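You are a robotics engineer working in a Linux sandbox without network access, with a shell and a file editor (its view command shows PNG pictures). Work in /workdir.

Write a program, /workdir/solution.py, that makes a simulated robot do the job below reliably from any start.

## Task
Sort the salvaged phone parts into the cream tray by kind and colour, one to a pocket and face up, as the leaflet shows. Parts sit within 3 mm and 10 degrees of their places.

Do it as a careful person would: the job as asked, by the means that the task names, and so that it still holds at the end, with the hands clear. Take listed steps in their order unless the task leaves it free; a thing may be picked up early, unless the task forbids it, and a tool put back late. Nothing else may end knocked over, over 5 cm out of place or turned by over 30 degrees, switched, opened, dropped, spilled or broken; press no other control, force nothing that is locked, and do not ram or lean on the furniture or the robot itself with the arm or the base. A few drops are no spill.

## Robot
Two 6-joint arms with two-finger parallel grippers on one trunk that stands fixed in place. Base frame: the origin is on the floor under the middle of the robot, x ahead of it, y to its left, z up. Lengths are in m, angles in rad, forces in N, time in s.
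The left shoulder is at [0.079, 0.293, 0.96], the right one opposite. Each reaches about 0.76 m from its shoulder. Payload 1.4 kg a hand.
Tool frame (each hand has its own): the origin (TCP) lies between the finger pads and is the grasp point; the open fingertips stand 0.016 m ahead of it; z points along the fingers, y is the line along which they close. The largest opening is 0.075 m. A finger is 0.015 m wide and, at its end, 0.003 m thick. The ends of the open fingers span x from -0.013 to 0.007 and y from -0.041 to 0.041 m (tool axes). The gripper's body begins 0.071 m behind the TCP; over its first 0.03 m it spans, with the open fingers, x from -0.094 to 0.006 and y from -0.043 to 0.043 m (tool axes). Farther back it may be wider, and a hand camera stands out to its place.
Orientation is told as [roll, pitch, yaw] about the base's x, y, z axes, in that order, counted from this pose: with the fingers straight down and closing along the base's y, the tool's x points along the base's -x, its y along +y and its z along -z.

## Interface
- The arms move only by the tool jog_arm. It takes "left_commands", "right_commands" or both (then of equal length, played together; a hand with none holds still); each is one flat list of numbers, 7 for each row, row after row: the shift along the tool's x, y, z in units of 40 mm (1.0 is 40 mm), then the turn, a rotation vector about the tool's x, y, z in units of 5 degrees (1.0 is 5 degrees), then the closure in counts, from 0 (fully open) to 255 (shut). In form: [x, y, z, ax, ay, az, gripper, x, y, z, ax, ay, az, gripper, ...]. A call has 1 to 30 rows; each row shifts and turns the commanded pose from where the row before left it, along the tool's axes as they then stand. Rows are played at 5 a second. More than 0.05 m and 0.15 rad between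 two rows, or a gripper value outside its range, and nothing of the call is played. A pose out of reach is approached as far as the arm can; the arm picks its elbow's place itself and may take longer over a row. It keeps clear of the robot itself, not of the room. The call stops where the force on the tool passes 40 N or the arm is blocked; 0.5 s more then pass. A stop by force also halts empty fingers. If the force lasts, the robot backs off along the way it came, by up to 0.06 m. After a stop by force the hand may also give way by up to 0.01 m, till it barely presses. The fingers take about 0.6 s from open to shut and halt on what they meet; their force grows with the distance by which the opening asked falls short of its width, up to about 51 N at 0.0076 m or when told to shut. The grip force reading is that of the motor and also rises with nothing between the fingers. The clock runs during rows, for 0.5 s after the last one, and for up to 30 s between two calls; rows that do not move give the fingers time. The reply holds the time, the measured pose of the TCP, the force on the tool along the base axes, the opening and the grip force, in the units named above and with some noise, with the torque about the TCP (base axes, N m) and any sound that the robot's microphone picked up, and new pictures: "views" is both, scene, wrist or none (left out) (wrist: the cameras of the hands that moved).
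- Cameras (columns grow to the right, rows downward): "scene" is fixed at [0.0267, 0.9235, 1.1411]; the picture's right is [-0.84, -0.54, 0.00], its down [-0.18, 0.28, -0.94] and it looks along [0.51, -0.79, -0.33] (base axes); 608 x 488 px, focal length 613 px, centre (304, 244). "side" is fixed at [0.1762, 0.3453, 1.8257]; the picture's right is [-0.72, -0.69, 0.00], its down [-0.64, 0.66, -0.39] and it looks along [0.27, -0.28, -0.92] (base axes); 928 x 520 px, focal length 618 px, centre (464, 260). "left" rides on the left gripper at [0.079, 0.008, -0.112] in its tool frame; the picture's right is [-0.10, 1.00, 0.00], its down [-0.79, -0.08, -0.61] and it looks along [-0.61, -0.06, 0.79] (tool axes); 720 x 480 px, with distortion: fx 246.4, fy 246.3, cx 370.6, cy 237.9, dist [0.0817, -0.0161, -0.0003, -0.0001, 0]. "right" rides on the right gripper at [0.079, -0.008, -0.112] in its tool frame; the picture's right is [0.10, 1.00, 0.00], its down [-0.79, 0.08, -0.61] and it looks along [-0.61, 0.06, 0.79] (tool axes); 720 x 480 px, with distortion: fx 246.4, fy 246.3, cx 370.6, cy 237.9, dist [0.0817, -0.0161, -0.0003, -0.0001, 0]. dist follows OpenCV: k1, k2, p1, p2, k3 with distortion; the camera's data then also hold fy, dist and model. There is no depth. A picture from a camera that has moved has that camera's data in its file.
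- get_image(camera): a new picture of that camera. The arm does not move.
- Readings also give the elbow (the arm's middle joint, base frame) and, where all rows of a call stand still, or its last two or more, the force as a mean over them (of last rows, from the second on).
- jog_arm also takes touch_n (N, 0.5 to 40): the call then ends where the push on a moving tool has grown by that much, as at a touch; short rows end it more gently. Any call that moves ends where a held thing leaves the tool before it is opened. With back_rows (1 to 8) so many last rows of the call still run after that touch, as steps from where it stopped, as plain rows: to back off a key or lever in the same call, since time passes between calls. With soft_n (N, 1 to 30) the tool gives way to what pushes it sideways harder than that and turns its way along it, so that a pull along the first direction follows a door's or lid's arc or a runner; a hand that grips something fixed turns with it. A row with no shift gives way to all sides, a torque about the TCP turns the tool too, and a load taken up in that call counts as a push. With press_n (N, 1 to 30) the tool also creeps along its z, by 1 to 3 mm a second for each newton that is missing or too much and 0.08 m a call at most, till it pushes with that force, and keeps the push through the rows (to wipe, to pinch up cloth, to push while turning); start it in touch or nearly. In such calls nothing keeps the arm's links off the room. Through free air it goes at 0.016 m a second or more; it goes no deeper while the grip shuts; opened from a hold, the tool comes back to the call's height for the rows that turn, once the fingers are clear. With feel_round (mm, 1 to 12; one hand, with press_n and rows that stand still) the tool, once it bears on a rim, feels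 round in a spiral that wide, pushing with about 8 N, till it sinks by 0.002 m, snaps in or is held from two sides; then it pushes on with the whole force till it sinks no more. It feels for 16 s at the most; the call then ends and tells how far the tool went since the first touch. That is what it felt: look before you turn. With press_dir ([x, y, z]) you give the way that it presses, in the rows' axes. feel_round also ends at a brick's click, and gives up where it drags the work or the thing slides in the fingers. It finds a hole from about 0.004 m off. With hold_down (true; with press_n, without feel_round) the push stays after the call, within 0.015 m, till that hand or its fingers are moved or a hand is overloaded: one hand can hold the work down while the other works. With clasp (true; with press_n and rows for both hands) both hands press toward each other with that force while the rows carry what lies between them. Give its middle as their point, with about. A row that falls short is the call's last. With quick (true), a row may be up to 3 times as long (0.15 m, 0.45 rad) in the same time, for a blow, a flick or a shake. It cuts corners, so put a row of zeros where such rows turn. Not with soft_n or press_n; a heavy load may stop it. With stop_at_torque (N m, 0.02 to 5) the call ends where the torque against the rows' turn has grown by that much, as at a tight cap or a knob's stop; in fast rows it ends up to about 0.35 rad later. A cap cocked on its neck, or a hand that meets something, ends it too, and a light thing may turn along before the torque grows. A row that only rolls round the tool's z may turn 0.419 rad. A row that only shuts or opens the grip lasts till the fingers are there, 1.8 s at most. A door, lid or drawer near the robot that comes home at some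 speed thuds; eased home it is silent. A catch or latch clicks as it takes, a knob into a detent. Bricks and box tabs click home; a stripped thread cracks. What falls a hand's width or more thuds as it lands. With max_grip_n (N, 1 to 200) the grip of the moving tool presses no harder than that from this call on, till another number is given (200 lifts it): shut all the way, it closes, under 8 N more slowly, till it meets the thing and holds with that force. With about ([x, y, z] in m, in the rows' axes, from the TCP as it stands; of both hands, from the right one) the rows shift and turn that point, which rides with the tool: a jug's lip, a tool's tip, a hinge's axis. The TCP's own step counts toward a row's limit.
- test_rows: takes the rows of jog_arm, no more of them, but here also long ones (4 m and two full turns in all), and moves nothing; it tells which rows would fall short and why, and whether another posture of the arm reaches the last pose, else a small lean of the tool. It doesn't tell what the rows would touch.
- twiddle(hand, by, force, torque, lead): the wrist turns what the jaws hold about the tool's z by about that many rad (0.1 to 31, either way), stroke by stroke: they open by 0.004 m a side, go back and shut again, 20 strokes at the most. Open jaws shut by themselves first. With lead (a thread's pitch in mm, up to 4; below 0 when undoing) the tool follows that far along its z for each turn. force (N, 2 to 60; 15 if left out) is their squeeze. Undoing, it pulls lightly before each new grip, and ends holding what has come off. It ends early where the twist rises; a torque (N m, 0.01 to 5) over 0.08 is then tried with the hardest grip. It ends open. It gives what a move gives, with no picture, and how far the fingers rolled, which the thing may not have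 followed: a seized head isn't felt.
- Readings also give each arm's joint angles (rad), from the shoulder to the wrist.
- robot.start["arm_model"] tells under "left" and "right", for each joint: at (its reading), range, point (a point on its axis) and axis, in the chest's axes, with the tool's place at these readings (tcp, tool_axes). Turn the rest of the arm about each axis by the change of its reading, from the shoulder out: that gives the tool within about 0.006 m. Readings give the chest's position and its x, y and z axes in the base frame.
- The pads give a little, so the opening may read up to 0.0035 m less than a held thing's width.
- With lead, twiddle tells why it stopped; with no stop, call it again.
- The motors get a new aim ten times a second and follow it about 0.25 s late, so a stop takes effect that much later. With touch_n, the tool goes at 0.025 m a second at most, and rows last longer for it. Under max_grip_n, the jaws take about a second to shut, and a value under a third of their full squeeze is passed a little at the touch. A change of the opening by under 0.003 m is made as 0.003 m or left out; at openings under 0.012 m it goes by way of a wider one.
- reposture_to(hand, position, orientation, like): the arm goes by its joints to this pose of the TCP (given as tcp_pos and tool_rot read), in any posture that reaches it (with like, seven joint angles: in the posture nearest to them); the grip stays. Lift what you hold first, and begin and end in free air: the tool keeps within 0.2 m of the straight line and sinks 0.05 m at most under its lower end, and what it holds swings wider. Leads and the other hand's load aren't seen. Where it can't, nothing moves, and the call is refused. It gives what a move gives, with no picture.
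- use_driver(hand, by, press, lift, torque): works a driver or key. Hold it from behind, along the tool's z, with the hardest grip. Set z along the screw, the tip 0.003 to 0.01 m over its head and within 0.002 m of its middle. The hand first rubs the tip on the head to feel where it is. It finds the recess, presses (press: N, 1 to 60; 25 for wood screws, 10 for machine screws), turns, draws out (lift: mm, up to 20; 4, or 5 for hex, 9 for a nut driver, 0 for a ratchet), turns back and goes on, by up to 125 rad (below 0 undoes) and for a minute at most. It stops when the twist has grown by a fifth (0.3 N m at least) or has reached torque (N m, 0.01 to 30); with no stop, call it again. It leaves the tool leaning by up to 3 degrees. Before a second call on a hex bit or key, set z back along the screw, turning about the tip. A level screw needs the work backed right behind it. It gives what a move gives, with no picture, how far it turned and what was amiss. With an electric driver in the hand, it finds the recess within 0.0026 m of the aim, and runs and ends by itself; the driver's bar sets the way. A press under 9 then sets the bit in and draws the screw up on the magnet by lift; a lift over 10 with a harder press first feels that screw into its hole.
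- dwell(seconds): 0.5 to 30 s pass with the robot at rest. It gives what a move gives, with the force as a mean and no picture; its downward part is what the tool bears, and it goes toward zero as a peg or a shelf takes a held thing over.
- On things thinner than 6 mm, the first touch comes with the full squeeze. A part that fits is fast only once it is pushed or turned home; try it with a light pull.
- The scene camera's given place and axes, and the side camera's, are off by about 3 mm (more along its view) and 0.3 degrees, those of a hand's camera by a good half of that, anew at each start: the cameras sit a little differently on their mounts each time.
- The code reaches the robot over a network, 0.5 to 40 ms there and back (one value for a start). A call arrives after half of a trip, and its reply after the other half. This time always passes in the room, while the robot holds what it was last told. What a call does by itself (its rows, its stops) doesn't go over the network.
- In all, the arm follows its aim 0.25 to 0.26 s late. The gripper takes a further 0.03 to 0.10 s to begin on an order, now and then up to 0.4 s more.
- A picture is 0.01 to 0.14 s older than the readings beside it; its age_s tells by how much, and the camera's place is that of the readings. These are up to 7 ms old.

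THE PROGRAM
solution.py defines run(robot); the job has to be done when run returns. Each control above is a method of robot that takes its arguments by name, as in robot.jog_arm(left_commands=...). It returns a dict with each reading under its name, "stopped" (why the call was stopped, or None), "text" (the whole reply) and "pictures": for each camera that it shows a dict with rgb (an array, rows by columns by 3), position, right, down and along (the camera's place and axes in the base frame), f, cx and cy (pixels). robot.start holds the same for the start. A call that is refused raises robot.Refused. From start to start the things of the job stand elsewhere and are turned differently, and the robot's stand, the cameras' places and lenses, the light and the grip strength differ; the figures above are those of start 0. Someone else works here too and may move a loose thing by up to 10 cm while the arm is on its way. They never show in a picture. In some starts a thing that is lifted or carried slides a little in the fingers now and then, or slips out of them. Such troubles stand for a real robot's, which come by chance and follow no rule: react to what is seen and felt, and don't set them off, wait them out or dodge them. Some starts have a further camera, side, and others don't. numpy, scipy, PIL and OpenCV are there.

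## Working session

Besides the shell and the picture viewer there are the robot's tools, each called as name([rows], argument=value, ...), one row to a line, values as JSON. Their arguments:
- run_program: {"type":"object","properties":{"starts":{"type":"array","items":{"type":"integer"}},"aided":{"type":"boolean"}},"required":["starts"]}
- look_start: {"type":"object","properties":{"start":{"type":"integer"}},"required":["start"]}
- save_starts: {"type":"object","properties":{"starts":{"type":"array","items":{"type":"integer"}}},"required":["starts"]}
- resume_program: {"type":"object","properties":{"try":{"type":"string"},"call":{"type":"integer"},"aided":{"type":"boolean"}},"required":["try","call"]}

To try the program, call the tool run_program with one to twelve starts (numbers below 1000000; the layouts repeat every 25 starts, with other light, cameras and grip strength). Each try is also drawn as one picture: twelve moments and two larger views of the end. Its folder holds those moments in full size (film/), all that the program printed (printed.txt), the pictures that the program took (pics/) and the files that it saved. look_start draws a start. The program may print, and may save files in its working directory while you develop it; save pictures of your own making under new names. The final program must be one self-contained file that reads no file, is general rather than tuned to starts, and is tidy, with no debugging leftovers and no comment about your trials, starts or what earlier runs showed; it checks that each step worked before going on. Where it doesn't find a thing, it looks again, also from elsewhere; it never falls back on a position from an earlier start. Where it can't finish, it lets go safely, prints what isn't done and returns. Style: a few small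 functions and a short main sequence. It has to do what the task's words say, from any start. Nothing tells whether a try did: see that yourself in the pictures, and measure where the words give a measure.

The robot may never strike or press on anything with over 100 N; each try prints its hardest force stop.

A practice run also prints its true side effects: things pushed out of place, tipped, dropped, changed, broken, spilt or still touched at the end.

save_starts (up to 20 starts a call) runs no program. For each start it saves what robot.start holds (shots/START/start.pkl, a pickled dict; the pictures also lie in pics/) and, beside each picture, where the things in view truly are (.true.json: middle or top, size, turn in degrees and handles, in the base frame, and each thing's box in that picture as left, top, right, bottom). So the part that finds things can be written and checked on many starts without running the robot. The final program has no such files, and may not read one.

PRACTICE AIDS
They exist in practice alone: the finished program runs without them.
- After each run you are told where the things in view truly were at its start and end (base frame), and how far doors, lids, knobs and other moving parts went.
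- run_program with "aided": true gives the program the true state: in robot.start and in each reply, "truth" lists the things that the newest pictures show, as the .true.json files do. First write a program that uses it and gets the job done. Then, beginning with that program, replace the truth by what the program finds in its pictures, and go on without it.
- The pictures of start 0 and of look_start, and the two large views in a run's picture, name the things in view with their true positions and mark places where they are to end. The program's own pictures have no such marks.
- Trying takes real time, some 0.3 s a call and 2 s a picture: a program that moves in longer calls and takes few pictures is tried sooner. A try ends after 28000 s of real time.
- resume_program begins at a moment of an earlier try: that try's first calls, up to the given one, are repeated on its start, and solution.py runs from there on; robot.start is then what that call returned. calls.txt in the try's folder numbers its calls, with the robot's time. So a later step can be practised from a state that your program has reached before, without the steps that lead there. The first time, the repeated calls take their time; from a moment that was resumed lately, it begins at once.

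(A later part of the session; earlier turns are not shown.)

```bash
cd /workdir/dev; ls; wc -l p[0-9]_*.py log.py; cat build.sh; cat p1_geometry.py
```

```text
F016left.pkl
F016right.pkl
F018left.pkl
F018right.pkl
S18.pkl
__pycache__
a1.py
a2.py
a3.py
a4.py
a5.py
a6.py
a7.py
allviews.pkl
allviews2.pkl
b1.py
b2.py
b3.py
b4.py
bak
build.sh
c1.py
c10.py
c11.py
c12.py
c13.py
c14.py
c15.py
c2.py
c3.py
c4.py
c5.py
c6.py
c7.py
c8.py
c9.py
core.py
core_old.py
d1.py
d10.py
d11.py
d12.py
d13.py
d2.py
d3.py
d4.py
d5.py
d6.py
d7.py
d8.py
d9.py
det29.pkl
det35.pkl
det39.pkl
det43.pkl
det45.pkl
det47.pkl
e1.py
e2.py
e3.py
e4.py
edge.py
f1.py
f2.py
f3.py
f4.py
f5.py
f6.py
f7.py
fits.pkl
g1.py
g29.png
g35.png
g39.png
g43.png
g45.png
g47.png
geo.py
h1.py
jarm.py
k1.py
k10.py
k11.py
k12.py
k2.py
k3.py
k4.py
k5.py
k6.py
k7.py
k8.py
k9.py
kin.py
leaf.png
lib.py
log.py
m1.png
m2.png
m5.png
m6.png
mask_left.png
mask_right.png
mont.py
nt.sh
o1.txt
o2.txt
p1_geometry.py
p2_vision.py
p3_tray.py
p4_arm.py
p5_scene.py
p6_plan.py
p7_moves.py
replay.py
rot.py
sm.sh
t1.py
t10.py
t11.py
t12.py
t13.py
t2.py
t3.py
t4.py
t5.py
t6.py
t7.py
t8.py
t9.py
trayviews.pkl
truth.py
x_fric.py
x_ik.py
x_main.py
x_survey.py
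xarm.py
  193 p1_geometry.py
  233 p2_vision.py
   43 p3_tray.py
  213 p4_arm.py
   97 p5_scene.py
   96 p6_plan.py
  298 p7_moves.py
  119 log.py
 1292 total
cd /workdir/dev; cat p[0-9]_*.py $1 log.py > ../solution.py; python -m py_compile ../solution.py
"""Sorts the phone parts into the tray. All places are told from the middle of the tray's floor, where it is first seen."""
from copy import copy
from dataclasses import dataclass, replace
from itertools import product

import cv2
import numpy as np
from scipy.optimize import linprog
from scipy.spatial.transform import Rotation

MM = 1e-3
norm, inv = np.linalg.norm, np.linalg.inv


# ---------------------------------------------------------------- geometry

def turn(v):
    return Rotation.from_rotvec(v).as_matrix()


def pose(p, R=np.eye(3)):
    T = np.eye(4)
    T[:3, :3], T[:3, 3] = R, p
    return T


def level(p, yaw=0.0):
    return pose(p, turn([0, 0, yaw]))


def heading(T):
    return np.arctan2(-T[0, 1], T[1, 1])


def flattened(T, z=0):
    return level([*T[:2, 3], z], heading(T))


def apply(T, P):
    return P @ T[:3, :3].T + T[:3, 3]


def moved(T, d):
    return pose(T[:3, 3] + d[:3], turn(d[3:]) @ T[:3, :3])


def raised(T, dz):
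    return pose([0, 0, dz]) @ T


def diff(A, B):
    return np.r_[(A - B)[:3, 3], Rotation.from_matrix(A[:3, :3] @ B[:3, :3].T).as_rotvec()]


def gap(A, B):
    return norm((A - B)[:2, 3])


def rect(x0, x1, y0, y1):
    return np.array([(x0, y0), (x1, y0), (x1, y1), (x0, y1)], float)


def disc(r, x=0, y=0, n=16):
    a = (np.arange(n) + 0.5) * 2 * np.pi / n
    return np.c_[x + r * np.cos(a), y + r * np.sin(a)]


def rounded(x, y, r):
    corners = disc(r, n=24)
    return corners + np.sign(corners) * [x - r, y - r]


def edges(poly, z, inside=(0, 0, 0), depth=0, style=0, step=2.0):
    """Edge points of a polygon in mm: place, tangent, depth of the side below, style, and how the colour inside differs, if known."""
    rows = []
    for a, b, step in zip(poly, np.roll(poly, -1, 0), np.resize(step, len(poly))):
        n = max(1, int(norm(b - a) / step))
        rows += [[*(a + (b - a) * (i + 0.5) / n) * MM, z * MM, *(b - a) / norm(b - a), 0, depth * MM, style, *inside] for i in range(n)]
    return np.array(rows)


def placed(T, E):
    return np.c_[apply(T, E[:, :3]), E[:, 3:6] @ T[:3, :3].T, E[:, 6:]]


def cells(P):
    """The index of points in a map of the whole table."""
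    return tuple(np.clip(np.rint(P[..., :2] / MM).astype(int) + np.array(MAP) // 2, 0, np.array(MAP) - 1).T)


def paint(canvas, poly, T, value):
    """Fills a polygon (mm, in the frame T) on a map with a pixel for each mm and the origin at its middle."""
    xy = (poly @ T[:2, :2].T + T[:2, 3] / MM + np.array(canvas.shape) // 2)[:, ::-1]
    return cv2.fillPoly(canvas, [(xy * 16).round().astype(np.int32)], float(value), shift=4)


# ---------------------------------------------------------------- the things on the table (sizes in mm)

@dataclass(eq=False)
class Kind:
    name: str
    size: tuple
    edges: np.ndarray
    mark: np.ndarray  # the edges of what is printed in its pocket
    face: float  # the height of the face that is looked for, with its tinted shape, the holes in that, and spots to take its colour from
    tinted: np.ndarray
    holes: tuple
    spots: np.ndarray
    hues: dict = None  # log red / green and log blue / green
    symmetry: int = 1
    grip_at: tuple = (0, 0)  # where to take it by its ends, and by its sides
    tips: tuple = (-2.5, 0.8)  # the best and the greatest height of the fingertips over its underside


PLATE = np.array([(-11.5, -19.8), (-8.5, -22), (2, -22), (2, -12), (11.5, -12), (11.5, 3.7), (8, 3.7), (8, 15), (3, 15), (3, 22), (-11.5, 22)])
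SHIELD, PORT, WINDOW = rect(-10.6, -2.3, 13.8, 21.7), rect(-11.5, -4.1, -4.5, 4.5), rect(-5.4, 5.4, -15.4, 1.2)
LINE, FACING, DYED = 1, 2, 3  # styles of edge: a printed line, one that shows only from its own side, the end of the part's own colour
DARK, LIGHT, GOLD, LENS = (-0.6, -0.6, -0.5), (0.6, 0.6, 0.5), (0.9, 0.4, -0.3), (-0.3, 0.3, 1.1)
DYES = {'red': (0.95, -0.95, -0.1), 'yellow': (0.62, 0.42, -1.12), 'purple': (0.55, -1.6, 0.97)}
BOARD = Kind('board', (23, 44, 3.2),
             np.vstack([edges(PLATE, 0.7, DARK, 0.7), edges(SHIELD, 2.9), edges(PORT, 3.1),
                        edges(disc(2.2, -7.4, -9.5, 8), 2.2, GOLD), edges(rect(7.9, 9.5, -8.3, 2.3), 2.4, GOLD, step=2.5)]),
             edges(rect(-5.72, 5.72, -10.95, 10.95), 0, DARK, step=3.7), 1, PLATE, (SHIELD, PORT),
             np.array([*product((2, 4), range(-9, 14, 3)), *product((-6, -8), (7, 9, 11))]),
             {'blue': (-0.46, 0.37), 'green': (-0.6, -0.54), 'black': (0.03, -0.07)}, grip_at=(-3.5, -4))
HOLDER = Kind('holder', (15, 36, 2),
              np.vstack([edges(rect(-7.3, 7.3, -18, 18), 1.5, depth=1.5, style=DYED, step=[1.2, 2.5]),
                         edges(WINDOW[::-1], 1.5, depth=1.5, style=DYED, step=[1.5, 2.5]), edges(rect(-4.5, 4.5, -15.4, -13), 1, DARK, step=[1.5, 2.5])[7:13]]),
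              edges(rect(-3.8, 3.8, -8.95, 8.95), 0, DARK, step=3.5), 1.5, rect(-7.3, 7.3, -18, 18), (WINDOW,),
              np.array([*product((-6, 6), range(-16, 17, 4)), *product((-3, 0, 3), (-16.7, 3, 9, 16))]), {'red': (1.24, 0.13), 'yellow': (0.23, -0.8), 'purple': (0.41, 0.58)})
BEZEL = Kind('bezel', (32, 32, 3),
             np.vstack([edges(rounded(16, 16, 8.2), 2.3, depth=2.3), edges(disc(9.5, n=24), 3, DARK), edges(disc(3.7, n=10), 3, LENS)]),
             edges(disc(7.44), 0, style=LINE), 3, disc(9.5), (), disc(13.5), symmetry=4)
MODULE = Kind('module', (14, 14, 7.5),
              np.vstack([edges(rect(-6.9, 6.9, -6.9, 6.9), 6, depth=6), edges(rect(-6.4, 6.4, -6.4, 6.4), 6, LIGHT, style=FACING),
                         edges(rect(-7, 7, -7, 7), 0.8, -np.array(GOLD), style=FACING), edges(disc(4.7), 7.3, DARK), edges(disc(2.1, n=10), 7.3, LENS)]),
              edges(disc(2.8), 0, style=LINE), 7.2, disc(1.9), (), disc(6.2), symmetry=4, tips=(2.5, 4))


@dataclass(eq=False)
class Part:
    """A part where it lies, or as a pocket is to hold it. T is the middle of its underside."""
    kind: Kind
    colour: str
    T: np.ndarray
    trust: float = 1

    def __str__(self):
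        return self.kind.name if self.kind.symmetry > 1 else f'{self.colour} {self.kind.name}'

    @property
    def edges(self):
        E = self.kind.edges.copy()
        E[E[:, 7] == DYED, 8:] = DYES.get(self.colour, 0)
        return E

    def outline(self, margin=0):
        x, y = np.array(self.kind.size[:2]) / 2 + margin
        return rounded(x, y, 2 + margin + 6 * (self.kind is BEZEL))

    def layer(self, z, margin=0, step=0.7):
        """A grid of points over the part, z mm above its underside."""
        x, y = (np.linspace(-half, half, int(2 * half / step) + 2) for half in np.array(self.kind.size[:2]) / 2 + margin)
        return np.stack(np.meshgrid(x, y, z), -1).reshape(-1, 3) * MM

    def touches(self, other, margin):
        a, b = ((part.outline(margin / 2) @ part.T[:2, :2].T + part.T[:2, 3] / MM).astype(np.float32) for part in (self, other))
        return cv2.intersectConvexConvex(a, b)[0] > 0

    def like(self, other):
        return self.kind is other.kind and self.colour == other.colour

    def fills(self, pocket):
        twist = abs((heading(inv(pocket.T) @ self.T) * self.kind.symmetry + np.pi) % (2 * np.pi) - np.pi) / self.kind.symmetry
        return self.like(pocket) and gap(self.T, pocket.T) < 0.0021 and twist < 0.14 and self.T[2, 3] < 0.0014 and self.T[2, 2] > 0.997

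    def hides(self, other):
        """Whether other is only another sighting of this part, or of a piece of it."""
        if other.kind is MODULE:
            return gap(self.T, other.T) < 0.013 and (self.kind is MODULE or other.trust < self.trust / 2)
        return gap(self.T, other.T) < (0.012 if other.trust > 0.7 * self.trust else 0.031) and (self.kind is not MODULE or other.kind is BEZEL)


POCKETS = [Part(kind, colour, pose([x * MM, y * MM, 0])) for kind, colour, x, y in (
    [(BOARD, c, x, y) for c, y in (('blue', 100.3), ('green', 0), ('black', -100.3)) for x in (86.9, 47.8)]
    + [(HOLDER, c, x, y) for c, x in (('red', -7.35), ('yellow', -42.45), ('purple', -77.55)) for y in (-65.2, -124.35)]
    + [(BEZEL, 'black', x, y) for x in (-17.4, -68.55) for y in (43.1, -3.05)]
    + [(MODULE, 'black', x, y) for x in (-17.4, -68.55) for y in (135.5, 97.3)])]
TABLE, MAT_TOP, RIB_TOP, WALL = -7 * MM, -4 * MM, 3 * MM, 3 * MM
MAP = (641, 1201)
RIM, FLOOR = rounded(114.5, 173.5, 30), rounded(102, 160, 18)
DIVIDERS = [rect(18, 24.5, -165, 165), rect(-108, 20, 70, 76.5), rect(-108, 20, -35.5, -29)]
MAT, RIBS = rounded(160, 95, 12), [rect(-148, 156, y - 9, y + 9) for y in (-46, 46)]
```

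```bash
cd /workdir/dev; cat p2_vision.py
```

```text
# ---------------------------------------------------------------- pictures

def finger_edges(width):
    lines = np.array([[(-11, 0.05, 9.3), (-26, 0.45, -7.5)], [(6.3, 3.9, 9), (6.3, 7.6, -11)], [(6.3, 10.3, -19), (6.3, 19.6, -41)]]) * MM
    return np.array([[*(a + (b - a) * t), *(b - a) / norm(b - a), 0, 0, 0, 0, 0] for side in (1, -1)
                     for a, b in (lines + [0, width / 2, 0]) * [1, side, 1] for t in np.linspace(0, 1, 12)])


def gripper_hulls(width):
    finger = np.array([(7, 0, 16), (7, 4, 16), (-8, 0, 15), (7, 9, -14), (-30, 0, -14)]) * MM
    root = np.array([(7, 0, -14), (7, 9, -14), (-30, 0, -14), (7, 26, -57), (7, 26, -75), (-60, 0, -45), (-60, 0, -75), (7, 0, -75)]) * MM
    body = np.array(list(product((12, -94), (-50, 50), (-70, -150)))) * MM
    return [(h + [0, width / 2, 0]) * [1, s, 1] for h in (finger, root) for s in (1, -1)] + [body]


def sample(img, uv):
    uv = uv.astype(np.float32)
    return cv2.remap(img, uv[..., 0], uv[..., 1], cv2.INTER_CUBIC if img.dtype == np.float32 else cv2.INTER_NEAREST)


class View:
    """A hand camera's picture, with its pose T and a mask of what the gripper leaves free."""

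    def __init__(self, picture, mount=None, width=0):
        axes = np.array([picture[k] for k in ('right', 'down', 'along')]).T
        self.lens, self.T = picture, pose(picture['position'], Rotation.from_matrix(axes).as_matrix())
        self.img = cv2.GaussianBlur(picture['rgb'].astype(np.float32), (0, 0), 0.6)
        self.free = np.ones(self.img.shape[:2], np.uint8)
        for hull in gripper_hulls(width) if mount is not None else []:
            cv2.fillConvexPoly(self.free, cv2.convexHull(self.pixels(hull, mount).round().astype(np.int32)), 0)
        self.free = cv2.erode(self.free, np.ones((3, 3)), borderValue=0)

    def pixels(self, P, T=None):
        T = self.T if T is None else T
        q = (P - T[:3, 3]) @ T[:3, :3]
        x, y = np.moveaxis(q[..., :2] / np.maximum(q[..., 2:], 1e-2), -1, 0)
        k1, k2, p1, p2, _ = self.lens['dist']
        r2 = np.minimum(x * x + y * y, 3.6)
        d = 1 + k1 * r2 + k2 * r2 * r2
        x, y = x * d + 2 * p1 * x * y + p2 * (r2 + 2 * x * x), y * d + p1 * (r2 + 2 * y * y) + 2 * p2 * x * y
        return np.stack([self.lens['f'] * x + self.lens['cx'], self.lens['fy'] * y + self.lens['cy']], -1)

    def shows(self, E):
        """Which of these points are in sight."""
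        return sample(self.free, self.pixels(E[None, :, :3]))[0] > 0

    def steepness(self, P):
        """The sine of the angle at which the camera looks down on points."""
        sight = self.T[:3, 3] - P
        return sight[..., 2] / norm(sight, axis=-1)

    def from_above(self, middle, shape):
        """The picture as a map of the level plane through middle, a pixel to the mm, and where that map is of use."""
        xs, ys = ((np.arange(n) - n // 2) * MM for n in shape)
        P = middle + np.stack(np.broadcast_arrays(xs[:, None], ys, 0), -1)
        uv = self.pixels(P)
        return np.maximum(sample(self.img, uv), 0), sample(self.free, uv) * (norm(P - self.T[:3, 3], axis=2) < 0.3)

    def profiles(self, E, T, shifts):
        """Edge strength across each visible model edge, and how far a change of T shifts that edge."""
        P, t = E[:, :3].copy(), E[:, 3:6]
        sight = apply(inv(T), self.T[:3, 3]) - P
        facing = (sight * np.cross(t, [0, 0, 1])).sum(1) / norm(sight, axis=1)
        P[:, 2] -= (facing > 0) * E[:, 6]
        P = apply(T, P)
        uv = self.pixels(P)
        D = np.stack([self.pixels(P + step) - uv for step in np.eye(3) * 1e-5], 2) * 1e5
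        n = np.einsum('ijk,ik->ij', D, t @ T[:3, :3].T)[:, ::-1] * [1, -1]
        n /= norm(n, axis=1, keepdims=True) + 1e-12
        g = np.einsum('ij,ijk->ik', n, D)
        across = np.arange(shifts[0] - 2, shifts[-1] + 2.1, 0.5)
        colours = sample(self.img, uv[:, None] + across[:, None] * n[:, None])
        step = colours[:, 5:-3] - colours[:, 3:-5]
        step = np.where(E[:, 8:].any(1)[:, None], np.einsum('ijk,ik->ij', step, E[:, 8:]), norm(step, axis=2))
        line = (colours[:, 8:] + colours[:, :-8] - 2 * colours[:, 4:-4]).mean(2)
        seen = (sample(self.free, uv[None])[0] > 0) & ((E[:, 7] != FACING) | (facing > 0.2))
        return np.maximum(np.where(E[:, 7:8] == LINE, line, step), 0)[seen], np.c_[g, np.cross(P - T[:3, 3], g)][seen]


def search(S, J, shifts, sigma):
    """The change of pose, sampled within about sigma, that puts the most edges on strong ones."""
    S, best, dice = S / (S + 30), np.zeros(6), np.random.default_rng(0)
    for spread in (1.3, 0.5, 0.25, 0.12):
        D = best + dice.normal(size=(800, 6)) * sigma * spread
        D[0] = best
        k = np.clip((D @ J.T - shifts[0]) * 2 + 0.5, 0, len(shifts) - 1).astype(int)
        best = D[(S[np.arange(len(S)), k].mean(1) - 0.002 * ((D / sigma) ** 2).sum(1)).argmax()]
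    return best


def nearest_peaks(S, shifts):
    peaks = np.where((S[:, 1:-1] >= S[:, 2:]) & (S[:, 1:-1] > S[:, :-2]), S[:, 1:-1], 0)
    i, k = np.arange(len(S)), (peaks * np.exp(-(shifts[1:-1] / shifts[-1]) ** 2)).argmax(1)
    a, b, c = S[i, k], S[i, k + 1], S[i, k + 2]
    return shifts[k + 1] + 0.25 * np.clip((a - c) / np.minimum(a - 2 * b + c, -1e-6), -1, 1), np.clip((peaks[i, k] - 6) / 14, 0, 1)


def fit(E, prior, views, sigma, reaches=(8, 3, 2, 1.5)):
    """Moves an edge model onto the pictures. Gives its pose, the share of edges that agree, and the information matrix."""
    T, sigma = prior, np.array(sigma)
    stiffness = np.diag(sigma ** -2)
    for reach in reaches:
        shifts = np.arange(-reach, reach + 0.1, 0.5)
        S, J = (np.vstack(a) for a in zip(*[view.profiles(E, T, shifts) for view in views]))
        if len(S) < 8:
            return prior, 0, np.zeros((6, 6))
        if reach > 4:
            T = moved(T, search(S, J, shifts, sigma))
            continue
        e, weight = nearest_peaks(S, shifts)
        d = np.zeros(6)
        for scale in (0.6, 0.4, 0.3, 0.25):
            w = weight / (1 + ((e - J @ d) / (scale * reach)) ** 2) ** 2 / 0.5 ** 2
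            H = J.T @ (w[:, None] * J)
            d = np.linalg.solve(H + stiffness, J.T @ (w * e) - stiffness @ diff(T, prior))
        T = moved(T, d)
    return T, (weight * np.exp(-((e - J @ d) / 0.7) ** 2)).sum() / max(len(S), 20), H


# ---------------------------------------------------------------- finding things

LYING, RESTING = [0.002, 0.002, 0.002, 0.05, 0.05, 0.12], [0.001, 0.001, 0.0008, 0.02, 0.02, 0.1]


def matches(feature, valid, poly, holes, yaws, least):
    """Poses on a map at which the feature is high in a shape and low around it, with their correlation, the best first."""
    half, scores = int(norm(poly, axis=1).max() + 4), []
    feature, valid = (cv2.copyMakeBorder(m.astype(np.float32), *[half] * 4, cv2.BORDER_CONSTANT) for m in (feature, valid))
    for yaw in yaws:
        T = level([0, 0, 0], yaw)
        shape = paint(np.zeros((2 * half + 1,) * 2, np.float32), poly, T, 1)
        window = cv2.dilate(shape, np.ones((7, 7)))
        for hole in holes:
            paint(shape, hole, T, 0)
        n = window.sum()
        shape = (shape - shape.sum() / n) * window
        both, mean, square = (cv2.matchTemplate(m, t / n, cv2.TM_CCORR) for m, t in ((feature, shape), (feature, window), (feature ** 2, window)))
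        scores.append(both / np.sqrt((square - mean ** 2 + 0.02) * (shape ** 2).sum() / n))
    best, which = np.max(scores, 0) * valid[half:-half, half:-half], np.argmax(scores, 0)
    peaks = np.argwhere((best == cv2.dilate(best, np.ones((13, 13)))) & (best > least))
    return [(level([*(p - np.array(best.shape) // 2) * MM, 0], yaws[which[*p]]), best[*p]) for p in sorted(peaks, key=lambda p: -best[*p])]


def colour_of(kind, T, view):
    """The colour of a part of this kind that lies face up at T, or None if the picture shows something else there."""
    def logs(spots):
        return np.log(np.maximum(sample(view.img, view.pixels(apply(T, np.c_[spots, [kind.face] * len(spots)] * MM))[None])[0], 0) + 12)
    if kind.hues:
        seen = logs(kind.spots)
        votes = {colour: (norm(seen[:, ::2] - seen[:, 1:2] - hue, axis=1) < 0.36).mean() for colour, hue in kind.hues.items()}
        return max(votes, key=votes.get) if max(votes.values()) > 0.2 else None
    lens, ring, body = (np.percentile(logs(kind.spots * r), share, 0) for r, share in ((0.14, 50), (0.52, 30), (1, 60)))
    return 'black' if (lens - ring) @ [-0.5, -0.5, 1] > 0.08 and (body - ring).mean() > 0.35 else None


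def slid(T, eye, z):
    """The pose that the eye sees in the same direction at the height z."""
    return pose(eye + (T[:3, 3] - eye) * (z - eye[2]) / (T[2, 3] - eye[2]), T[:3, :3])


def resting(part, T, ground):
    """The pose in which a part at T comes to rest on the ground."""
    P = part.layer(0, -1.2, 2.5) @ T[:3, :3].T
    *slope, z = linprog([0, 0, 1], -np.c_[P[:, :2], np.ones(len(P))], -ground[cells(P + T[:3, 3])], bounds=(-0.8, 0.8)).x
    R = Rotation.align_vectors([[*-np.array(slope), 1]], [T[:3, 2]])[0].as_matrix()
    return pose([*T[:2, 3], z], R @ T[:3, :3])


def refit(part, T, like, view, sigma):
    """Fits a part from the height and tilt of the pose like, with its face where the picture shows that of T."""
    face = np.array([0, 0, part.kind.face * MM])
    T = slid(pose(apply(T, face), like[:3, :3]), view.T[:3, 3], apply(like, face)[2]) @ pose(-face)
    return fit(part.edges, T, [view], sigma, (5, 3, 2, 1.5))[:2]


def tumbled(part, T, view):
    """The best fit for a part that may lie aslant on something unknown."""
    tilts = [(0, 0), *disc(0.35, n=6), *disc(0.7, n=10)]
    likes = [pose([0, 0, z], turn([*tilt, 0]) @ turn([0, 0, heading(T) + yaw]))
             for z, tilt, yaw in product((-0.002, 0.004), tilts, (0, 0.8) if part.kind is MODULE else (0,))]
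    best = max((refit(part, T, like, view, [0.002] * 3 + [0.1, 0.1, 0.25]) for like in likes), key=lambda f: f[1])[0]
    return max((refit(part, best, raised(best, dz), view, LYING) for dz in (-0.003, 0, 0.003)), key=lambda f: f[1])


def locate(part, view, ground, spread, enough):
    """A part's pose near part.T and the share of its edges that agree. It rests on the ground, unless not enough of them agree with that."""
    T = fit(part.edges, part.T, [view], [spread, spread, 0.001, 0.02, 0.02, 0.1], (max(5, spread * 3000), 5, 3, 2, 1.5))[0]
    rests = [resting(part, moved(T, [*shift, 0, 0, 0, 0]), ground) for shift in [(0, 0), *disc(0.003, n=6), *disc(0.007, n=8)]]
    firsts = [refit(part, T, rest, view, RESTING)[0] for rest in {tuple(np.rint(rest[2] * [12, 12, 0, 700])): rest for rest in rests}.values()]
    best = max((refit(part, S, resting(part, S, ground), view, RESTING) for S in firsts), key=lambda f: f[1] + 0.06 * (f[0][2, 2] > 0.999))
    free = tumbled(part, T, view) if best[1] < enough else best
    return free if free[1] > max(best[1] + 0.12, 0.56) else best


def find_parts(view, ground):
    """The parts that a picture seems to show, each with how well its shape matched."""
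    eye, found = view.T[:3, 3], []
    middle = np.r_[eye[:2] + 0.1 * view.T[:2, 2], 0.003]
    img, valid = view.from_above(middle, (341, 421))
    red, green, blue = np.moveaxis(np.log(img + 12), 2, 0)
    features = ((BOARD, -blue, 0.38), (BOARD, 2 * red - 5.2 * green + 2.8 * blue, 0.38), (HOLDER, red - np.minimum(green, blue), 0.35),
                (BEZEL, -green, 0.38), (MODULE, 3 * blue - 1.5 * (red + green), 0.29))
    for kind, feature, least in features if valid.any() else ():
        feature = np.where(valid, feature - np.median(feature[valid > 0]), 0)
        for T, score in matches(feature, valid, kind.tinted, kind.holes, np.radians(np.arange(0, 360, 12)) if kind.hues else [0], least)[:30]:
            T = pose(middle) @ T
            for _ in range(2):
                T = slid(T, eye, ground[cells(T[:3, 3])] + kind.face * MM)
            T = raised(T, -kind.face * MM)
            if view.shows(placed(T, kind.edges)).mean() > 0.85 and view.steepness(T[:3, 3]) > 0.42 and (colour := colour_of(kind, T, view)):
                starts = [T @ level([0, 0, 0], a) for a in np.radians([0, 180] if kind.hues else [0, 22, 45, 68])]
                T, share, _ = max((fit(Part(kind, colour, S).edges, S, [view], LYING, (5, 3, 2, 1.5)) for S in starts), key=lambda f: f[1])
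                found += [(Part(kind, colour, T, share * score), score)] if share > 0.27 else []
    return sorted(found, key=lambda f: -f[0].trust)


def find_mat(views):
    """The pose of the blue mat in these pictures, or None."""
    total, count = np.zeros(MAP), np.zeros(MAP)
    for view in views:
        img, valid = view.from_above([0, 0, MAT_TOP], MAP)
        total, count = total + valid * np.log((img[..., 2] + 12) / (img[..., 0] + 12)), count + valid
    if not count.any():
        return None
    blueness = total / np.maximum(count, 1)
    blue = (blueness > np.percentile(blueness[count > 0], 35) + 0.3) & (count > 0)
    for outline in cv2.findContours(cv2.morphologyEx(blue.T.astype(np.uint8), cv2.MORPH_OPEN, np.ones((9, 9))), cv2.RETR_EXTERNAL, cv2.CHAIN_APPROX_SIMPLE)[0]:
        a, b, c, _ = sorted((cv2.boxPoints(cv2.minAreaRect(outline)) - np.array(MAP) // 2) * MM, key=lambda p: p[0])
        if abs(norm(a - b) - 0.19) < 0.012 and norm(c - a) > 0.22:
            yaw = np.arctan((a - b)[0] / (b - a)[1])
            return level([*(a + b) / 2, 0], yaw) @ pose([0.16, 0, 0])
```

```bash
cd /workdir/dev; cat p3_tray.py p4_arm.py
```

```text
LABELS = {'blue': (-1.1, -0.6, -0.1), 'green': (-1, -0.4, -1), 'black': (-1.4, -1.3, -1.2),
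          'red': (-0.2, -1.3, -1.1), 'yellow': (0, -0.2, -0.8), 'purple': (-0.5, -0.9, -0.1)}
MARKS = np.vstack([placed(pocket.T, pocket.kind.mark) for pocket in POCKETS])


def find_tray(view):
    """The tray's pose in a picture, from its coloured labels, or None."""
    tint = np.log((view.img + 8) / (cv2.medianBlur(view.lens['rgb'], 41) + 8.0))
    count, blobs, stats, centres = cv2.connectedComponentsWithStats((tint.min(2) < -0.45) * view.free)
    pairs = []
    for i in range(1, count):
        if 15 < stats[i, 4] < 1500:
            colour = np.median(tint[blobs == i], 0)
            name = max(LABELS, key=lambda c: colour @ LABELS[c] / norm(LABELS[c]))
            pairs += [(*pocket.T[:3, 3], *centres[i]) for pocket in POCKETS[:12] if pocket.colour == name]
    if len(pairs) < 10:
        return None
    P, uv = np.hsplit(np.array(pairs), [3])
    K = np.array([[view.lens['f'], 0, view.lens['cx']], [0, view.lens['fy'], view.lens['cy']], [0, 0, 1]])
    dice, best = np.random.default_rng(0), (4, None)
    for _ in range(4000):
        pick = dice.choice(len(P), 3, replace=False)
        for r, t in zip(*cv2.solveP3P(P[pick], uv[pick], K, np.array(view.lens['dist']), cv2.SOLVEPNP_AP3P)[1:]):
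            T = view.T @ pose(t.ravel(), turn(np.nan_to_num(r.ravel())))
            if np.trace(T[:3, :3]) > 2.93 and abs(T[2, 3]) < 0.06:
                best = max(best, (np.exp(-((view.pixels(apply(T, P)) - uv) ** 2).sum(1) / 9).sum(), T), key=lambda b: b[0])
    if best[1] is not None:
        T, share, _ = fit(MARKS, best[1], [view], [0.002] * 3 + [0.01] * 3, (6, 3, 2, 1.5))
        return T if share > 0.55 else None


def refind_tray(view, tray, pockets, landmarks):
    """The pose of a tray that has been shifted, from the dark labels and parts on its floor, or None."""
    img, valid = view.from_above(tray[:3, 3], (441, 561))
    brightness = np.log(img.min(2) + 25)
    feature = np.where(valid, np.minimum(brightness - cv2.medianBlur(np.uint8(brightness * 40), 61) / 40, 0), 0)
    yaws = heading(tray) + np.radians(np.arange(-36, 37, 3))
    for T, _ in matches(feature, np.ones_like(valid), FLOOR, pockets, yaws, 0.02)[:3]:
        T, share, _ = fit(placed(inv(tray), landmarks), pose(tray[:3, 3]) @ T, [view], [0.003, 0.003, 0.001, 0.005, 0.005, 0.025], (12, 5, 3, 2, 1.5))
        if share > 0.55 and view.shows(placed(T @ inv(tray), landmarks)).sum() > 80:
            return flattened(T)


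# ---------------------------------------------------------------- arms

JOINTS = [0, 1, 3, 4, 5, 6]
DOWN = np.diag([-1.0, 1.0, -1.0])
TIP = np.array([0.007, 0, 0.016])  # the lowest corner of the fingers, in the tool's frame
WIDE, GRIP_FORCE = 0.075, 12
LAG, SAG = np.array([4.5, 18.5, 8.5, 6, 7, 7]) / 1000, np.array([0, 4, 0, 1, 0, 0]) / 1000  # how far friction and weight keep each joint off its aim
SCATTER, BACKLASH = np.array([2, 3, 4.5, 3, 2.5, 2]) / 1000, 0.0033
# An arm's reading errors: six joint offsets, the hand's pose on the wrist, the size of the backlash, the place of the base.
ERROR_SIGMA = np.r_[[0.015] * 6, [0.005] * 3, [0.04] * 3, 0.4, 0.2, 0.2, 0.005]
FOUND = 0.45  # the share of a model's edges that must agree with a picture
MODEL_NOISE = np.diag(np.square([0.0008] * 3 + [0.0035] * 3))


def hand(tip, yaw=0.0, lean=0.0):
    """The tool's pose with the fingertips at tip, pointing down and, by lean, ahead."""
    R = turn([0, 0, yaw]) @ turn([0, -lean, 0]) @ DOWN
    return pose(np.asarray(tip) - R @ TIP, R)


class Arm:
    """One arm. It learns from its camera where the hand truly is, and allows for friction when it moves."""

    def __init__(self, robot, side):
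        self.robot, self.side, self.sign = robot, side, 1 if side == 'left' else -1
        model = robot.start['arm_model'][side]
        chest = pose(robot.start['chest position'], Rotation.from_matrix(np.array(robot.start['chest axes']).T).as_matrix())
        self.zero, self.limits = np.array(model['at'])[JOINTS], np.array(model['range'])[JOINTS]
        self.points, self.axes = apply(chest, np.array(model['point'])[JOINTS]), np.array(model['axis'])[JOINTS] @ chest[:3, :3].T
        self.axes /= norm(self.axes, axis=1, keepdims=True)
        self.tool = chest @ pose(model['tcp'], Rotation.from_matrix(np.array(model['tool_axes']).T).as_matrix())
        self.errors, self.doubt = np.r_[np.zeros(15), -0.727], np.diag(ERROR_SIGMA ** 2)
        self.fix, self.slack, self.opening, self.q, self.parked = np.eye(4), 0.0, WIDE, self.zero, False
        self.read(robot.start)
        self.aim, self.steps, self.urge = self.q, 0, np.zeros(6)
        self.mount = self.given_mount = inv(self.forward(self.q)[0]) @ View(robot.start['pictures'][side]).T

    def forward(self, q):
        T, axes, points = np.eye(4), [], []
        for R, axis, point in zip(turn(self.axes * (q - self.zero)[:, None]), self.axes, self.points):
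            axes.append(T[:3, :3] @ axis)
            points.append(apply(T, point))
            T = T @ pose(point - R @ point, R)
        T = T @ self.tool
        return T, np.hstack([np.cross(axes, T[:3, 3] - points), axes]).T

    def model(self, q, slack, errors):
        T, J = self.forward(q + errors[:6] + np.eye(6)[0] * slack * (1 + errors[12]))
        return pose(errors[13:]) @ T @ moved(np.eye(4), errors[6:12]), J

    def true(self, q):
        T, J = self.model(q, self.slack, self.errors)
        return self.fix @ T, J

    @property
    def T(self):
        return self.true(self.q)[0]

    @property
    def base(self):
        return self.errors[13:]

    def solve(self, T, place, q):
        for _ in range(15):
            F, J = place(q)
            e = diff(T, F)
            if abs(e).max() < 2e-5:
                return q
            d = np.linalg.solve(J.T @ J + 1e-6 * np.eye(6), J.T @ e)
            q = np.clip(q + d / max(1, abs(d).max() / 0.7), *self.limits.T)

    def joints(self, T, margin=0.015):
        """The readings at which the hand is truly at T with the elbow bent, as a straight arm sways. None if out of reach."""
        dx, dy = (T[:3, 3] - self.base - self.points[0])[:2]
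        azimuth = np.arctan2(dy, dx)
        q = self.solve(T, self.true, np.array([-azimuth, 0.8, 1.4, 0.5, 1.57, (heading(T) - azimuth + np.pi) % (2 * np.pi) - np.pi]))
        if q is not None and q[2] > 0.42 + 2 * margin and (abs(q - self.limits.mean(1)) < np.ptp(self.limits, axis=1) / 2 - margin).all():
            return q

    def strain(self, T):
        """How awkward a pose is for the arm: infinite out of reach, or where the camera would come near the leaflet."""
        q = self.joints(T, 0.12)
        if q is None or np.arcsin(T[0, 2]) < min(0.55, 9 * (apply(T, TIP)[0] - 0.055)) - 0.02 and abs(T[1, 3]) < 0.25 and T[0, 3] > 0.04:
            return np.inf
        return 0.25 / (q[2] - 0.4) + (abs(2 * (q - self.limits.mean(1)) / np.ptp(self.limits, axis=1)) ** 4).sum() / 2

    def read(self, reply):
        T = pose(reply[self.side + '_tcp_pos'], Rotation.from_euler('xyz', reply[self.side + '_tool_rot']).as_matrix() @ DOWN)
        q = np.array(reply[self.side + '_joint angles'])[JOINTS]
        F, J = self.forward(q)
        weights = np.array([20, 20, 20, 4, 4, 4])
        q = q + np.linalg.lstsq(np.vstack([J * weights[:, None], np.eye(6)]), np.r_[diff(T, F) * weights, np.zeros(6)], rcond=None)[0]
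        self.slack = np.clip(self.slack + self.q[0] - q[0], -BACKLASH, BACKLASH)
        self.q, self.width = q, reply[self.side + '_grip_width']

    def jog(self, steps, **options):
        rows = [float(v) for step in steps for v in (*step, 255 * (1 - self.opening / WIDE))]
        reply = self.robot.jog_arm(**{self.side + '_commands': rows}, views='none', **options)
        self.read(reply)
        if reply['stopped']:
            self.aim, self.steps = self.q, 0
        return not reply['stopped']

    def drive(self, aim):
        """Takes the commanded pose to that of the joint angles aim, with an even rise or fall. False if the arm was stopped."""
        A, B = self.forward(self.aim)[0], self.forward(aim)[0]
        n = int(max(gap(A, B) / 0.03, abs(A - B)[2, 3] / 0.012, abs(aim - self.aim).sum() / 0.14)) + 1
        path = [self.forward(q)[0] for q in np.linspace(self.aim, aim, n + 1)]
        path = [raised(T, z - T[2, 3]) for T, z in zip(path, np.linspace(A[2, 3], B[2, 3], n + 1))]
        steps = [diff(inv(a) @ b, np.eye(4)) / ([0.04] * 3 + [np.radians(5)] * 3) for a, b in zip(path, path[1:] + [B])]
        self.aim = aim
        return all(self.jog(steps[i:i + 30]) for i in range(0, len(steps), 30))

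    def step(self, change):
        """Turns the joints by change, allowing for their friction, and learns from the result where the robot's own aim lies."""
        way, before = np.sign(change) * (abs(change) > 0.001), self.q
        urge = np.maximum(self.urge * way, 0)
        if not self.drive(self.q + change + way * (LAG + urge) - SAG):
            return False
        turned = (self.q - before) * way > 0.001
        self.steps, self.urge = self.steps + 1, way * np.minimum(urge + 0.003, 0.018) * ~turned
        self.aim = self.aim + turned * np.clip(self.q + way * LAG - SAG - self.aim, -0.02, 0.02) * max(0.12, 1 / (self.steps + 0.5))
        return True

    def miss(self, T):
        """From the fingertips' pose to theirs at T."""
        return diff(T @ pose(TIP), self.T @ pose(TIP))

    def go(self, T, within=0.008, tries=4):
        if gap(T, self.T) > 0.05:
            self.fix = np.eye(4)
        for _ in range(tries):
            q = self.joints(T)
            if q is None or not self.step(q - self.q):
                return False
            if norm(self.miss(T)[:3]) < within:
                return True
        return False

    def settle(self, T, within, depth, tries=16):
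        """Creeps up on T, to within so much sideways and in height. As a joint that turns stops a little off, it turns few of them."""
        weights = 1 / np.array([within, within, depth, 0.05, 0.05, 0.045])
        for leeway in np.linspace(1, 1.7, tries):
            F, J = self.true(self.q)
            miss = self.miss(T) * weights
            if max(norm(miss[:2]), *abs(miss[2:])) < leeway:
                return True
            J = np.vstack([J[:3] + np.cross(J[3:].T, F[:3, :3] @ TIP).T, J[3:]]) * weights[:, None]
            changes = [np.linalg.pinv(J * used) @ miss * used for used in list(product((0, 1), repeat=6))[1:]]
            if not self.step(min(changes, key=lambda d: norm(miss - J @ d) ** 2 + norm(J * (SCATTER * (d != 0) + 0.1 * abs(d))) ** 2)):
                break
        return False

    def shut(self):
        self.opening = 0
        self.jog([np.zeros(6)], max_grip_n=GRIP_FORCE)

    def open(self, by):
        self.opening = min(self.width + by, WIDE)
        self.jog([np.zeros(6)])

    def reckoned(self, view):
        return self.model(view.q, view.slack, self.errors)[0]

    def look(self):
        view = View(self.robot.get_image(camera=self.side)['pictures'][self.side], self.mount, self.width)
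        q = self.solve(view.T @ inv(self.given_mount), self.forward, self.q)
        view.q, view.slack = self.q if q is None else q, self.slack
        view.T = self.fix @ self.reckoned(view) @ self.mount
        return view

    def find_fingers(self, view):
        """Sets where the camera sits on the hand, from the outlines of the open fingers."""
        bare = View(view.lens)
        bare.T = self.given_mount
        T, share, _ = fit(finger_edges(self.width), np.eye(4), [bare], [0.002] * 3 + [0.003] * 3, (9, 3, 2, 1.5))
        if share > 0.6:
            view.T = view.T @ inv(self.mount) @ inv(T) @ self.given_mount
            self.mount = inv(T) @ self.given_mount
        return share > 0.6

    def sight(self, view, landmarks):
        """The hand's pose by the landmarks in a picture, the share of them that agree (None if few are in sight) and the information."""
        centre, steepness = pose((view.T @ inv(self.mount))[:3, 3]), view.steepness(landmarks[:, :3]) * view.shows(landmarks)
        landmarks = landmarks[steepness > np.clip(np.sort(steepness)[-80], 0.25, 0.4)]
        if len(landmarks) < 40:
            return None, None, None
        T, share, H = fit(placed(inv(centre), landmarks), centre, [view], [0.0025] * 3 + [0.008] * 3, (12, 5, 3, 2, 1.5))
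        return centre @ inv(T) @ view.T @ inv(self.mount), share, H

    def learn(self, view, seen, H):
        """Updates the reading errors from a picture that showed the hand's pose with information H. False if they can't explain it."""
        noise, errors = inv(H + np.eye(6)) + MODEL_NOISE, self.errors
        for _ in range(4):
            F = self.model(view.q, view.slack, errors)[0]
            J = np.array([diff(self.model(view.q, view.slack, errors + d)[0], F) * 1e5 for d in np.eye(16) * 1e-5]).T
            surprise, weight = diff(seen, F) + J @ (errors - self.errors), inv(J @ self.doubt @ J.T + noise)
            gain = self.doubt @ J.T @ weight
            before, errors = errors, self.errors + gain @ surprise
            if abs(errors - before).max() < 0.005:
                break
        if surprise @ weight @ surprise > 40:
            return False
        self.errors, self.doubt = errors, self.doubt - gain @ J @ self.doubt
        return True

    def adopt(self, view, seen, H):
        """Takes the hand's pose from a picture, as far as that tells it better than the readings."""
        F = self.reckoned(view)
        T = moved(F, np.linalg.solve(H + inv(MODEL_NOISE) / 2, H @ diff(seen, F)))
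        view.T, self.fix = T @ self.mount, T @ inv(F)
```

```bash
cd /workdir/dev; cat p5_scene.py p6_plan.py
```

```text
# ---------------------------------------------------------------- what is known of the table

SURE = 0.25
WORK_AREA = 0.5  # how far to either side of the tray parts are looked for


class Scene:
    def __init__(self):
        self.tray, self.pockets = np.eye(4), [replace(pocket) for pocket in POCKETS]
        self.parts, self.examined, self.mats, self.surveys = [], [], {}, 0
        self.draw_ground()

    def draw_ground(self):
        self.ground = np.full(MAP, TABLE, np.float32)
        layers = [(poly, T, z) for T in self.mats.values() for poly, z in ((MAT, MAT_TOP), (RIBS[0], RIB_TOP), (RIBS[1], RIB_TOP))]
        layers += [(RIM, self.tray, 0.01), (FLOOR, self.tray, 0)] + [(poly, self.tray, 0.008) for poly in DIVIDERS]
        for pocket in self.pockets:
            x, y = np.array(pocket.kind.size[:2]) / 2
            layers += [(rect(-x - 3, x + 3, -y - 3, y + 3), pocket.T, WALL), (rect(-x - 1, x + 1, -y - 1, y + 1), pocket.T, 0)]
        for poly, T, z in layers:
            paint(self.ground, poly, T, z)

    def height(self, p):
        return self.ground[cells(p)]

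    def in_tray(self, T):
        return (abs((inv(self.tray) @ T)[:2, 3]) < RIM.max(0) * MM).all()

    def move_tray(self, T):
        for thing in self.pockets + [part for part in self.parts if self.in_tray(part.T)]:
            thing.T = T @ inv(self.tray) @ thing.T
        self.tray = T
        self.draw_ground()

    def locate(self, part, view, spread):
        return locate(part, view, self.ground, spread, 0.5 if self.in_tray(part.T) else 0.7 if part.kind is MODULE else 0.55)

    def notice(self, view):
        """Adds the parts in a picture. Of two in one place the better sighting stays, and of each sort only the best are taken as sure."""
        for part, score in find_parts(view, self.ground):
            if abs(part.T[1, 3]) < WORK_AREA and not any(other.hides(part) and other.trust > part.trust for other in self.parts):
                part.T, share = self.locate(part, view, 0.001)
                part.colour, part.trust = colour_of(part.kind, part.T, view), share * max(score, share)
                if part.colour and part.trust > (SURE if any(gap(part.T, T) < 0.03 for T in self.examined) else 0.15):
                    self.parts.append(part)
        for part in sorted(self.forget(lambda part: True), key=lambda part: -part.trust):
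            if not any(other.hides(part) for other in self.parts):
                if sum(map(part.like, self.parts)) >= sum(map(part.like, POCKETS)):
                    part.trust = min(part.trust, SURE)
                self.parts.append(part)

    def forget(self, which):
        gone = list(filter(which, self.loose()))
        self.parts = [part for part in self.parts if part not in gone]
        return gone

    def heights(self, without):
        """The ground with the other parts on it."""
        heights = self.ground.copy()
        for part in self.parts:
            if part is not without and part.trust > SURE:
                top = apply(part.T, part.layer(part.kind.size[2]))
                np.maximum.at(heights, cells(top), top[:, 2].astype(np.float32))
        return heights

    def rooms(self, T):
        """How far beside a part the fingers may come down. In the tray they must not get outside a pocket's walls."""
        return (0.002,) if self.in_tray(T) else (0.005, 0.003)

    def filling(self, pocket):
        return next((part for part in self.parts if part.trust > SURE and part.fills(pocket)), None)

    def loose(self):
        seated = [self.filling(pocket) for pocket in self.pockets]
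        return [part for part in self.parts if part not in seated]

    def in_the_way(self, part, pocket):
        """A loose part that lies on this part or its pocket, or close beside them."""
        return next((other for other in self.loose() if other is not part and other.trust > SURE and (
            other.touches(pocket, 6) or other.touches(part, 6) and other.kind.size[2] > part.kind.size[2])), None)

    def cover(self):
        """A module on or beside a rib, where it might lie on another part."""
        modules = [part for part in self.loose() if part.kind is MODULE and part.trust > SURE and not self.in_tray(part.T)
                   and np.isclose(self.height(apply(part.T, part.layer(0, 12))), RIB_TOP).any()]
        return max(modules, key=lambda part: part.T[2, 3], default=None)

    def landmarks(self):
        pairs = [(self.filling(pocket), pocket) for pocket in self.pockets]
        return np.vstack([placed(part.T, part.edges[::3]) if part else placed(pocket.T, pocket.kind.mark) for part, pocket in pairs])

    def dark_patches(self):
        """The outlines of the labels and parts in the pockets, in the tray's frame."""
        shapes = [pocket.kind.tinted if self.filling(pocket) else pocket.kind.mark[:, :2] / MM for pocket in self.pockets]
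        return [shape + pocket.T[:2, 3] / MM for shape, pocket in zip(shapes, POCKETS)]


# ---------------------------------------------------------------- choosing grips

HOVER = 0.03
LEANS = np.radians([0, 8, 16, 22, 27, 32, 36, 39, 43, 50])
RESTS = sorted(product((-0.17, -0.1, -0.03), np.arange(-0.36, 0.4, 0.035)), key=lambda p: abs(p[1]) + 2 * p[0])  # where parts may wait


@dataclass
class Grip:
    arm: Arm
    kind: Kind
    lean: float
    quarter: int  # quarter turns of the hand against the part

    @property
    def width(self):
        return self.kind.size[1 - self.quarter % 2] * MM

    def on(self, T, slide=0):
        """The hand's pose on a part at T, with the middle of what the slanting fingertips touch at the part's gripping point."""
        kind, across = self.kind, self.quarter % 2
        rise = (1.5 - max(kind.tips[0], -1) + (kind is MODULE) * 4) * MM
        ahead = (min(rise / np.tan(self.lean + 0.07), 0.015 * np.cos(self.lean)) - rise * np.tan(self.lean)) / 2
        if kind is MODULE or T[2, 2] > 0.97:
            middle = np.array([0, 0, kind.size[2] * MM / 2])
            T = level(apply(T, middle) - middle, heading(T))
        point = level(np.r_[kind.grip_at, 0] * np.eye(3)[across] * MM, self.quarter * np.pi / 2)
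        return T @ point @ hand([slide - ahead, 0, kind.tips[0] * MM], 0, self.lean)

    def headroom(self, heights, H, room):
        """The least height of the fingers over what lies under them, as they close from room beside the part."""
        t, u, v = np.meshgrid([0, 0.06, 0.15, 0.3, 0.5, 0.8], np.linspace(0, 1, 12), np.linspace(0, 1, 7))
        x, y = 0.008 - u * (0.017 + 0.022 * t), self.width / 2 + 0.001 + v * (room + 0.003 + 0.0055 * t)
        P = apply(H, np.vstack([np.stack([x, side * y, 0.016 - 0.03 * t], -1).reshape(-1, 3) for side in (1, -1)]))
        return (P[:, 2] - heights[cells(P)]).min()

    def around(self, T, heights, rooms):
        """For picking a part up: a price, the hand's pose, how far what lies there holds the hand up, and the room beside each finger."""
        options = []
        for room, slide in product(rooms, (0, -0.003, 0.003)):
            H = self.on(T, slide)
            lift = max(0, -self.headroom(heights, H, room))
            too_high = max(0, apply(inv(T) @ raised(H, lift), TIP)[2] - self.kind.tips[1] * MM)
            options.append((100 * lift + 1000 * too_high + 150 * (0.005 - room) + 100 * abs(slide), H, lift, room))
        return min(options, key=lambda option: option[0])


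def hovering(H):
    return raised(H, max(0, HOVER - apply(H, TIP)[2]))


def grips(arms, kind, T, surroundings=None, across=False):
    """The grips with which a part can be set down at T or, given its surroundings, picked up there, with their prices."""
    found = {}
    for arm, lean, quarter in product(arms, LEANS, range(0, 4, 1 if across or kind.symmetry > 1 else 2)):
        grip = Grip(arm, kind, lean, quarter)
        if (strain := arm.strain(grip.on(T))) < np.inf and arm.strain(hovering(grip.on(T))) < np.inf:
            key = arm, lean, quarter * (kind.symmetry == 1)
            price = strain + lean ** 2 / 2 + 6 * max(0, lean - 0.55) ** 2 + 0.1 * arm.parked + key[2] % 2
            price += grip.around(T, *surroundings)[0] + 20 * (grip.on(T)[:3, 1] @ T[:3, 2]) ** 2 if surroundings else 0
            found[key] = min(found.get(key, (np.inf,)), (price, grip), key=lambda f: f[0])
    return found


def link(picks, places):
    """The cheapest way to carry a part: its price, and the grips as they stand to the part at the two ends."""
    ways = [(picks[key][0] + places[key][0], picks[key][1], places[key][1]) for key in picks if key in places]
    return min(ways, key=lambda way: way[0], default=(np.inf, None, None))


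def free_rests(heights):
    """Level places with room around them, on the table or a mat."""
    around = (np.c_[disc(0.034, n=60), np.zeros(60)] * np.linspace(0, 1, 12)[:, None, None]).reshape(-1, 3)
    grounds = [(p, heights[cells(around + [*p, 0])]) for p in RESTS]
    return [pose([*p, z[0]]) for p, z in grounds if np.ptp(z) < MM and z[0] < -2 * MM]


def plan(arms, scene, part, pocket):
    """The next move toward a pocket, or aside if that is None: two grips and where it ends. Where one grip won't do, it ends on the table."""
    kind, heights = part.kind, scene.heights(part)
    here = heights, scene.rooms(part.T)
    across = kind.symmetry == 1 and min((price for price, _ in grips(arms, kind, part.T, here).values()), default=np.inf) > 2.5
    picks, places = grips(arms, kind, part.T, here, across), grips(arms, kind, pocket.T) if pocket else {}
    best = *link(picks, places), pocket
    rests = [T for T in free_rests(heights) if gap(T, part.T) > 0.03 and (pocket or abs(T[1, 3]) > 0.07)]
    for tried, rest in enumerate(sorted(rests, key=lambda T: 0 if pocket else gap(T, part.T) + T[0, 3])[:8]):
        if best[0] < 5 + tried or not picks:
            break
        for yaw in np.radians(range(0, 360 // kind.symmetry, 45)):
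            spot = replace(part, T=rest @ level([0, 0, 0], yaw))
            there = grips(arms, kind, spot.T, None, across)
            price, *first = link(picks, there)
            best = min(best, (price + (link(there, places)[0] if pocket else 0), *first, spot), key=lambda way: way[0])
    return best[1:]
```

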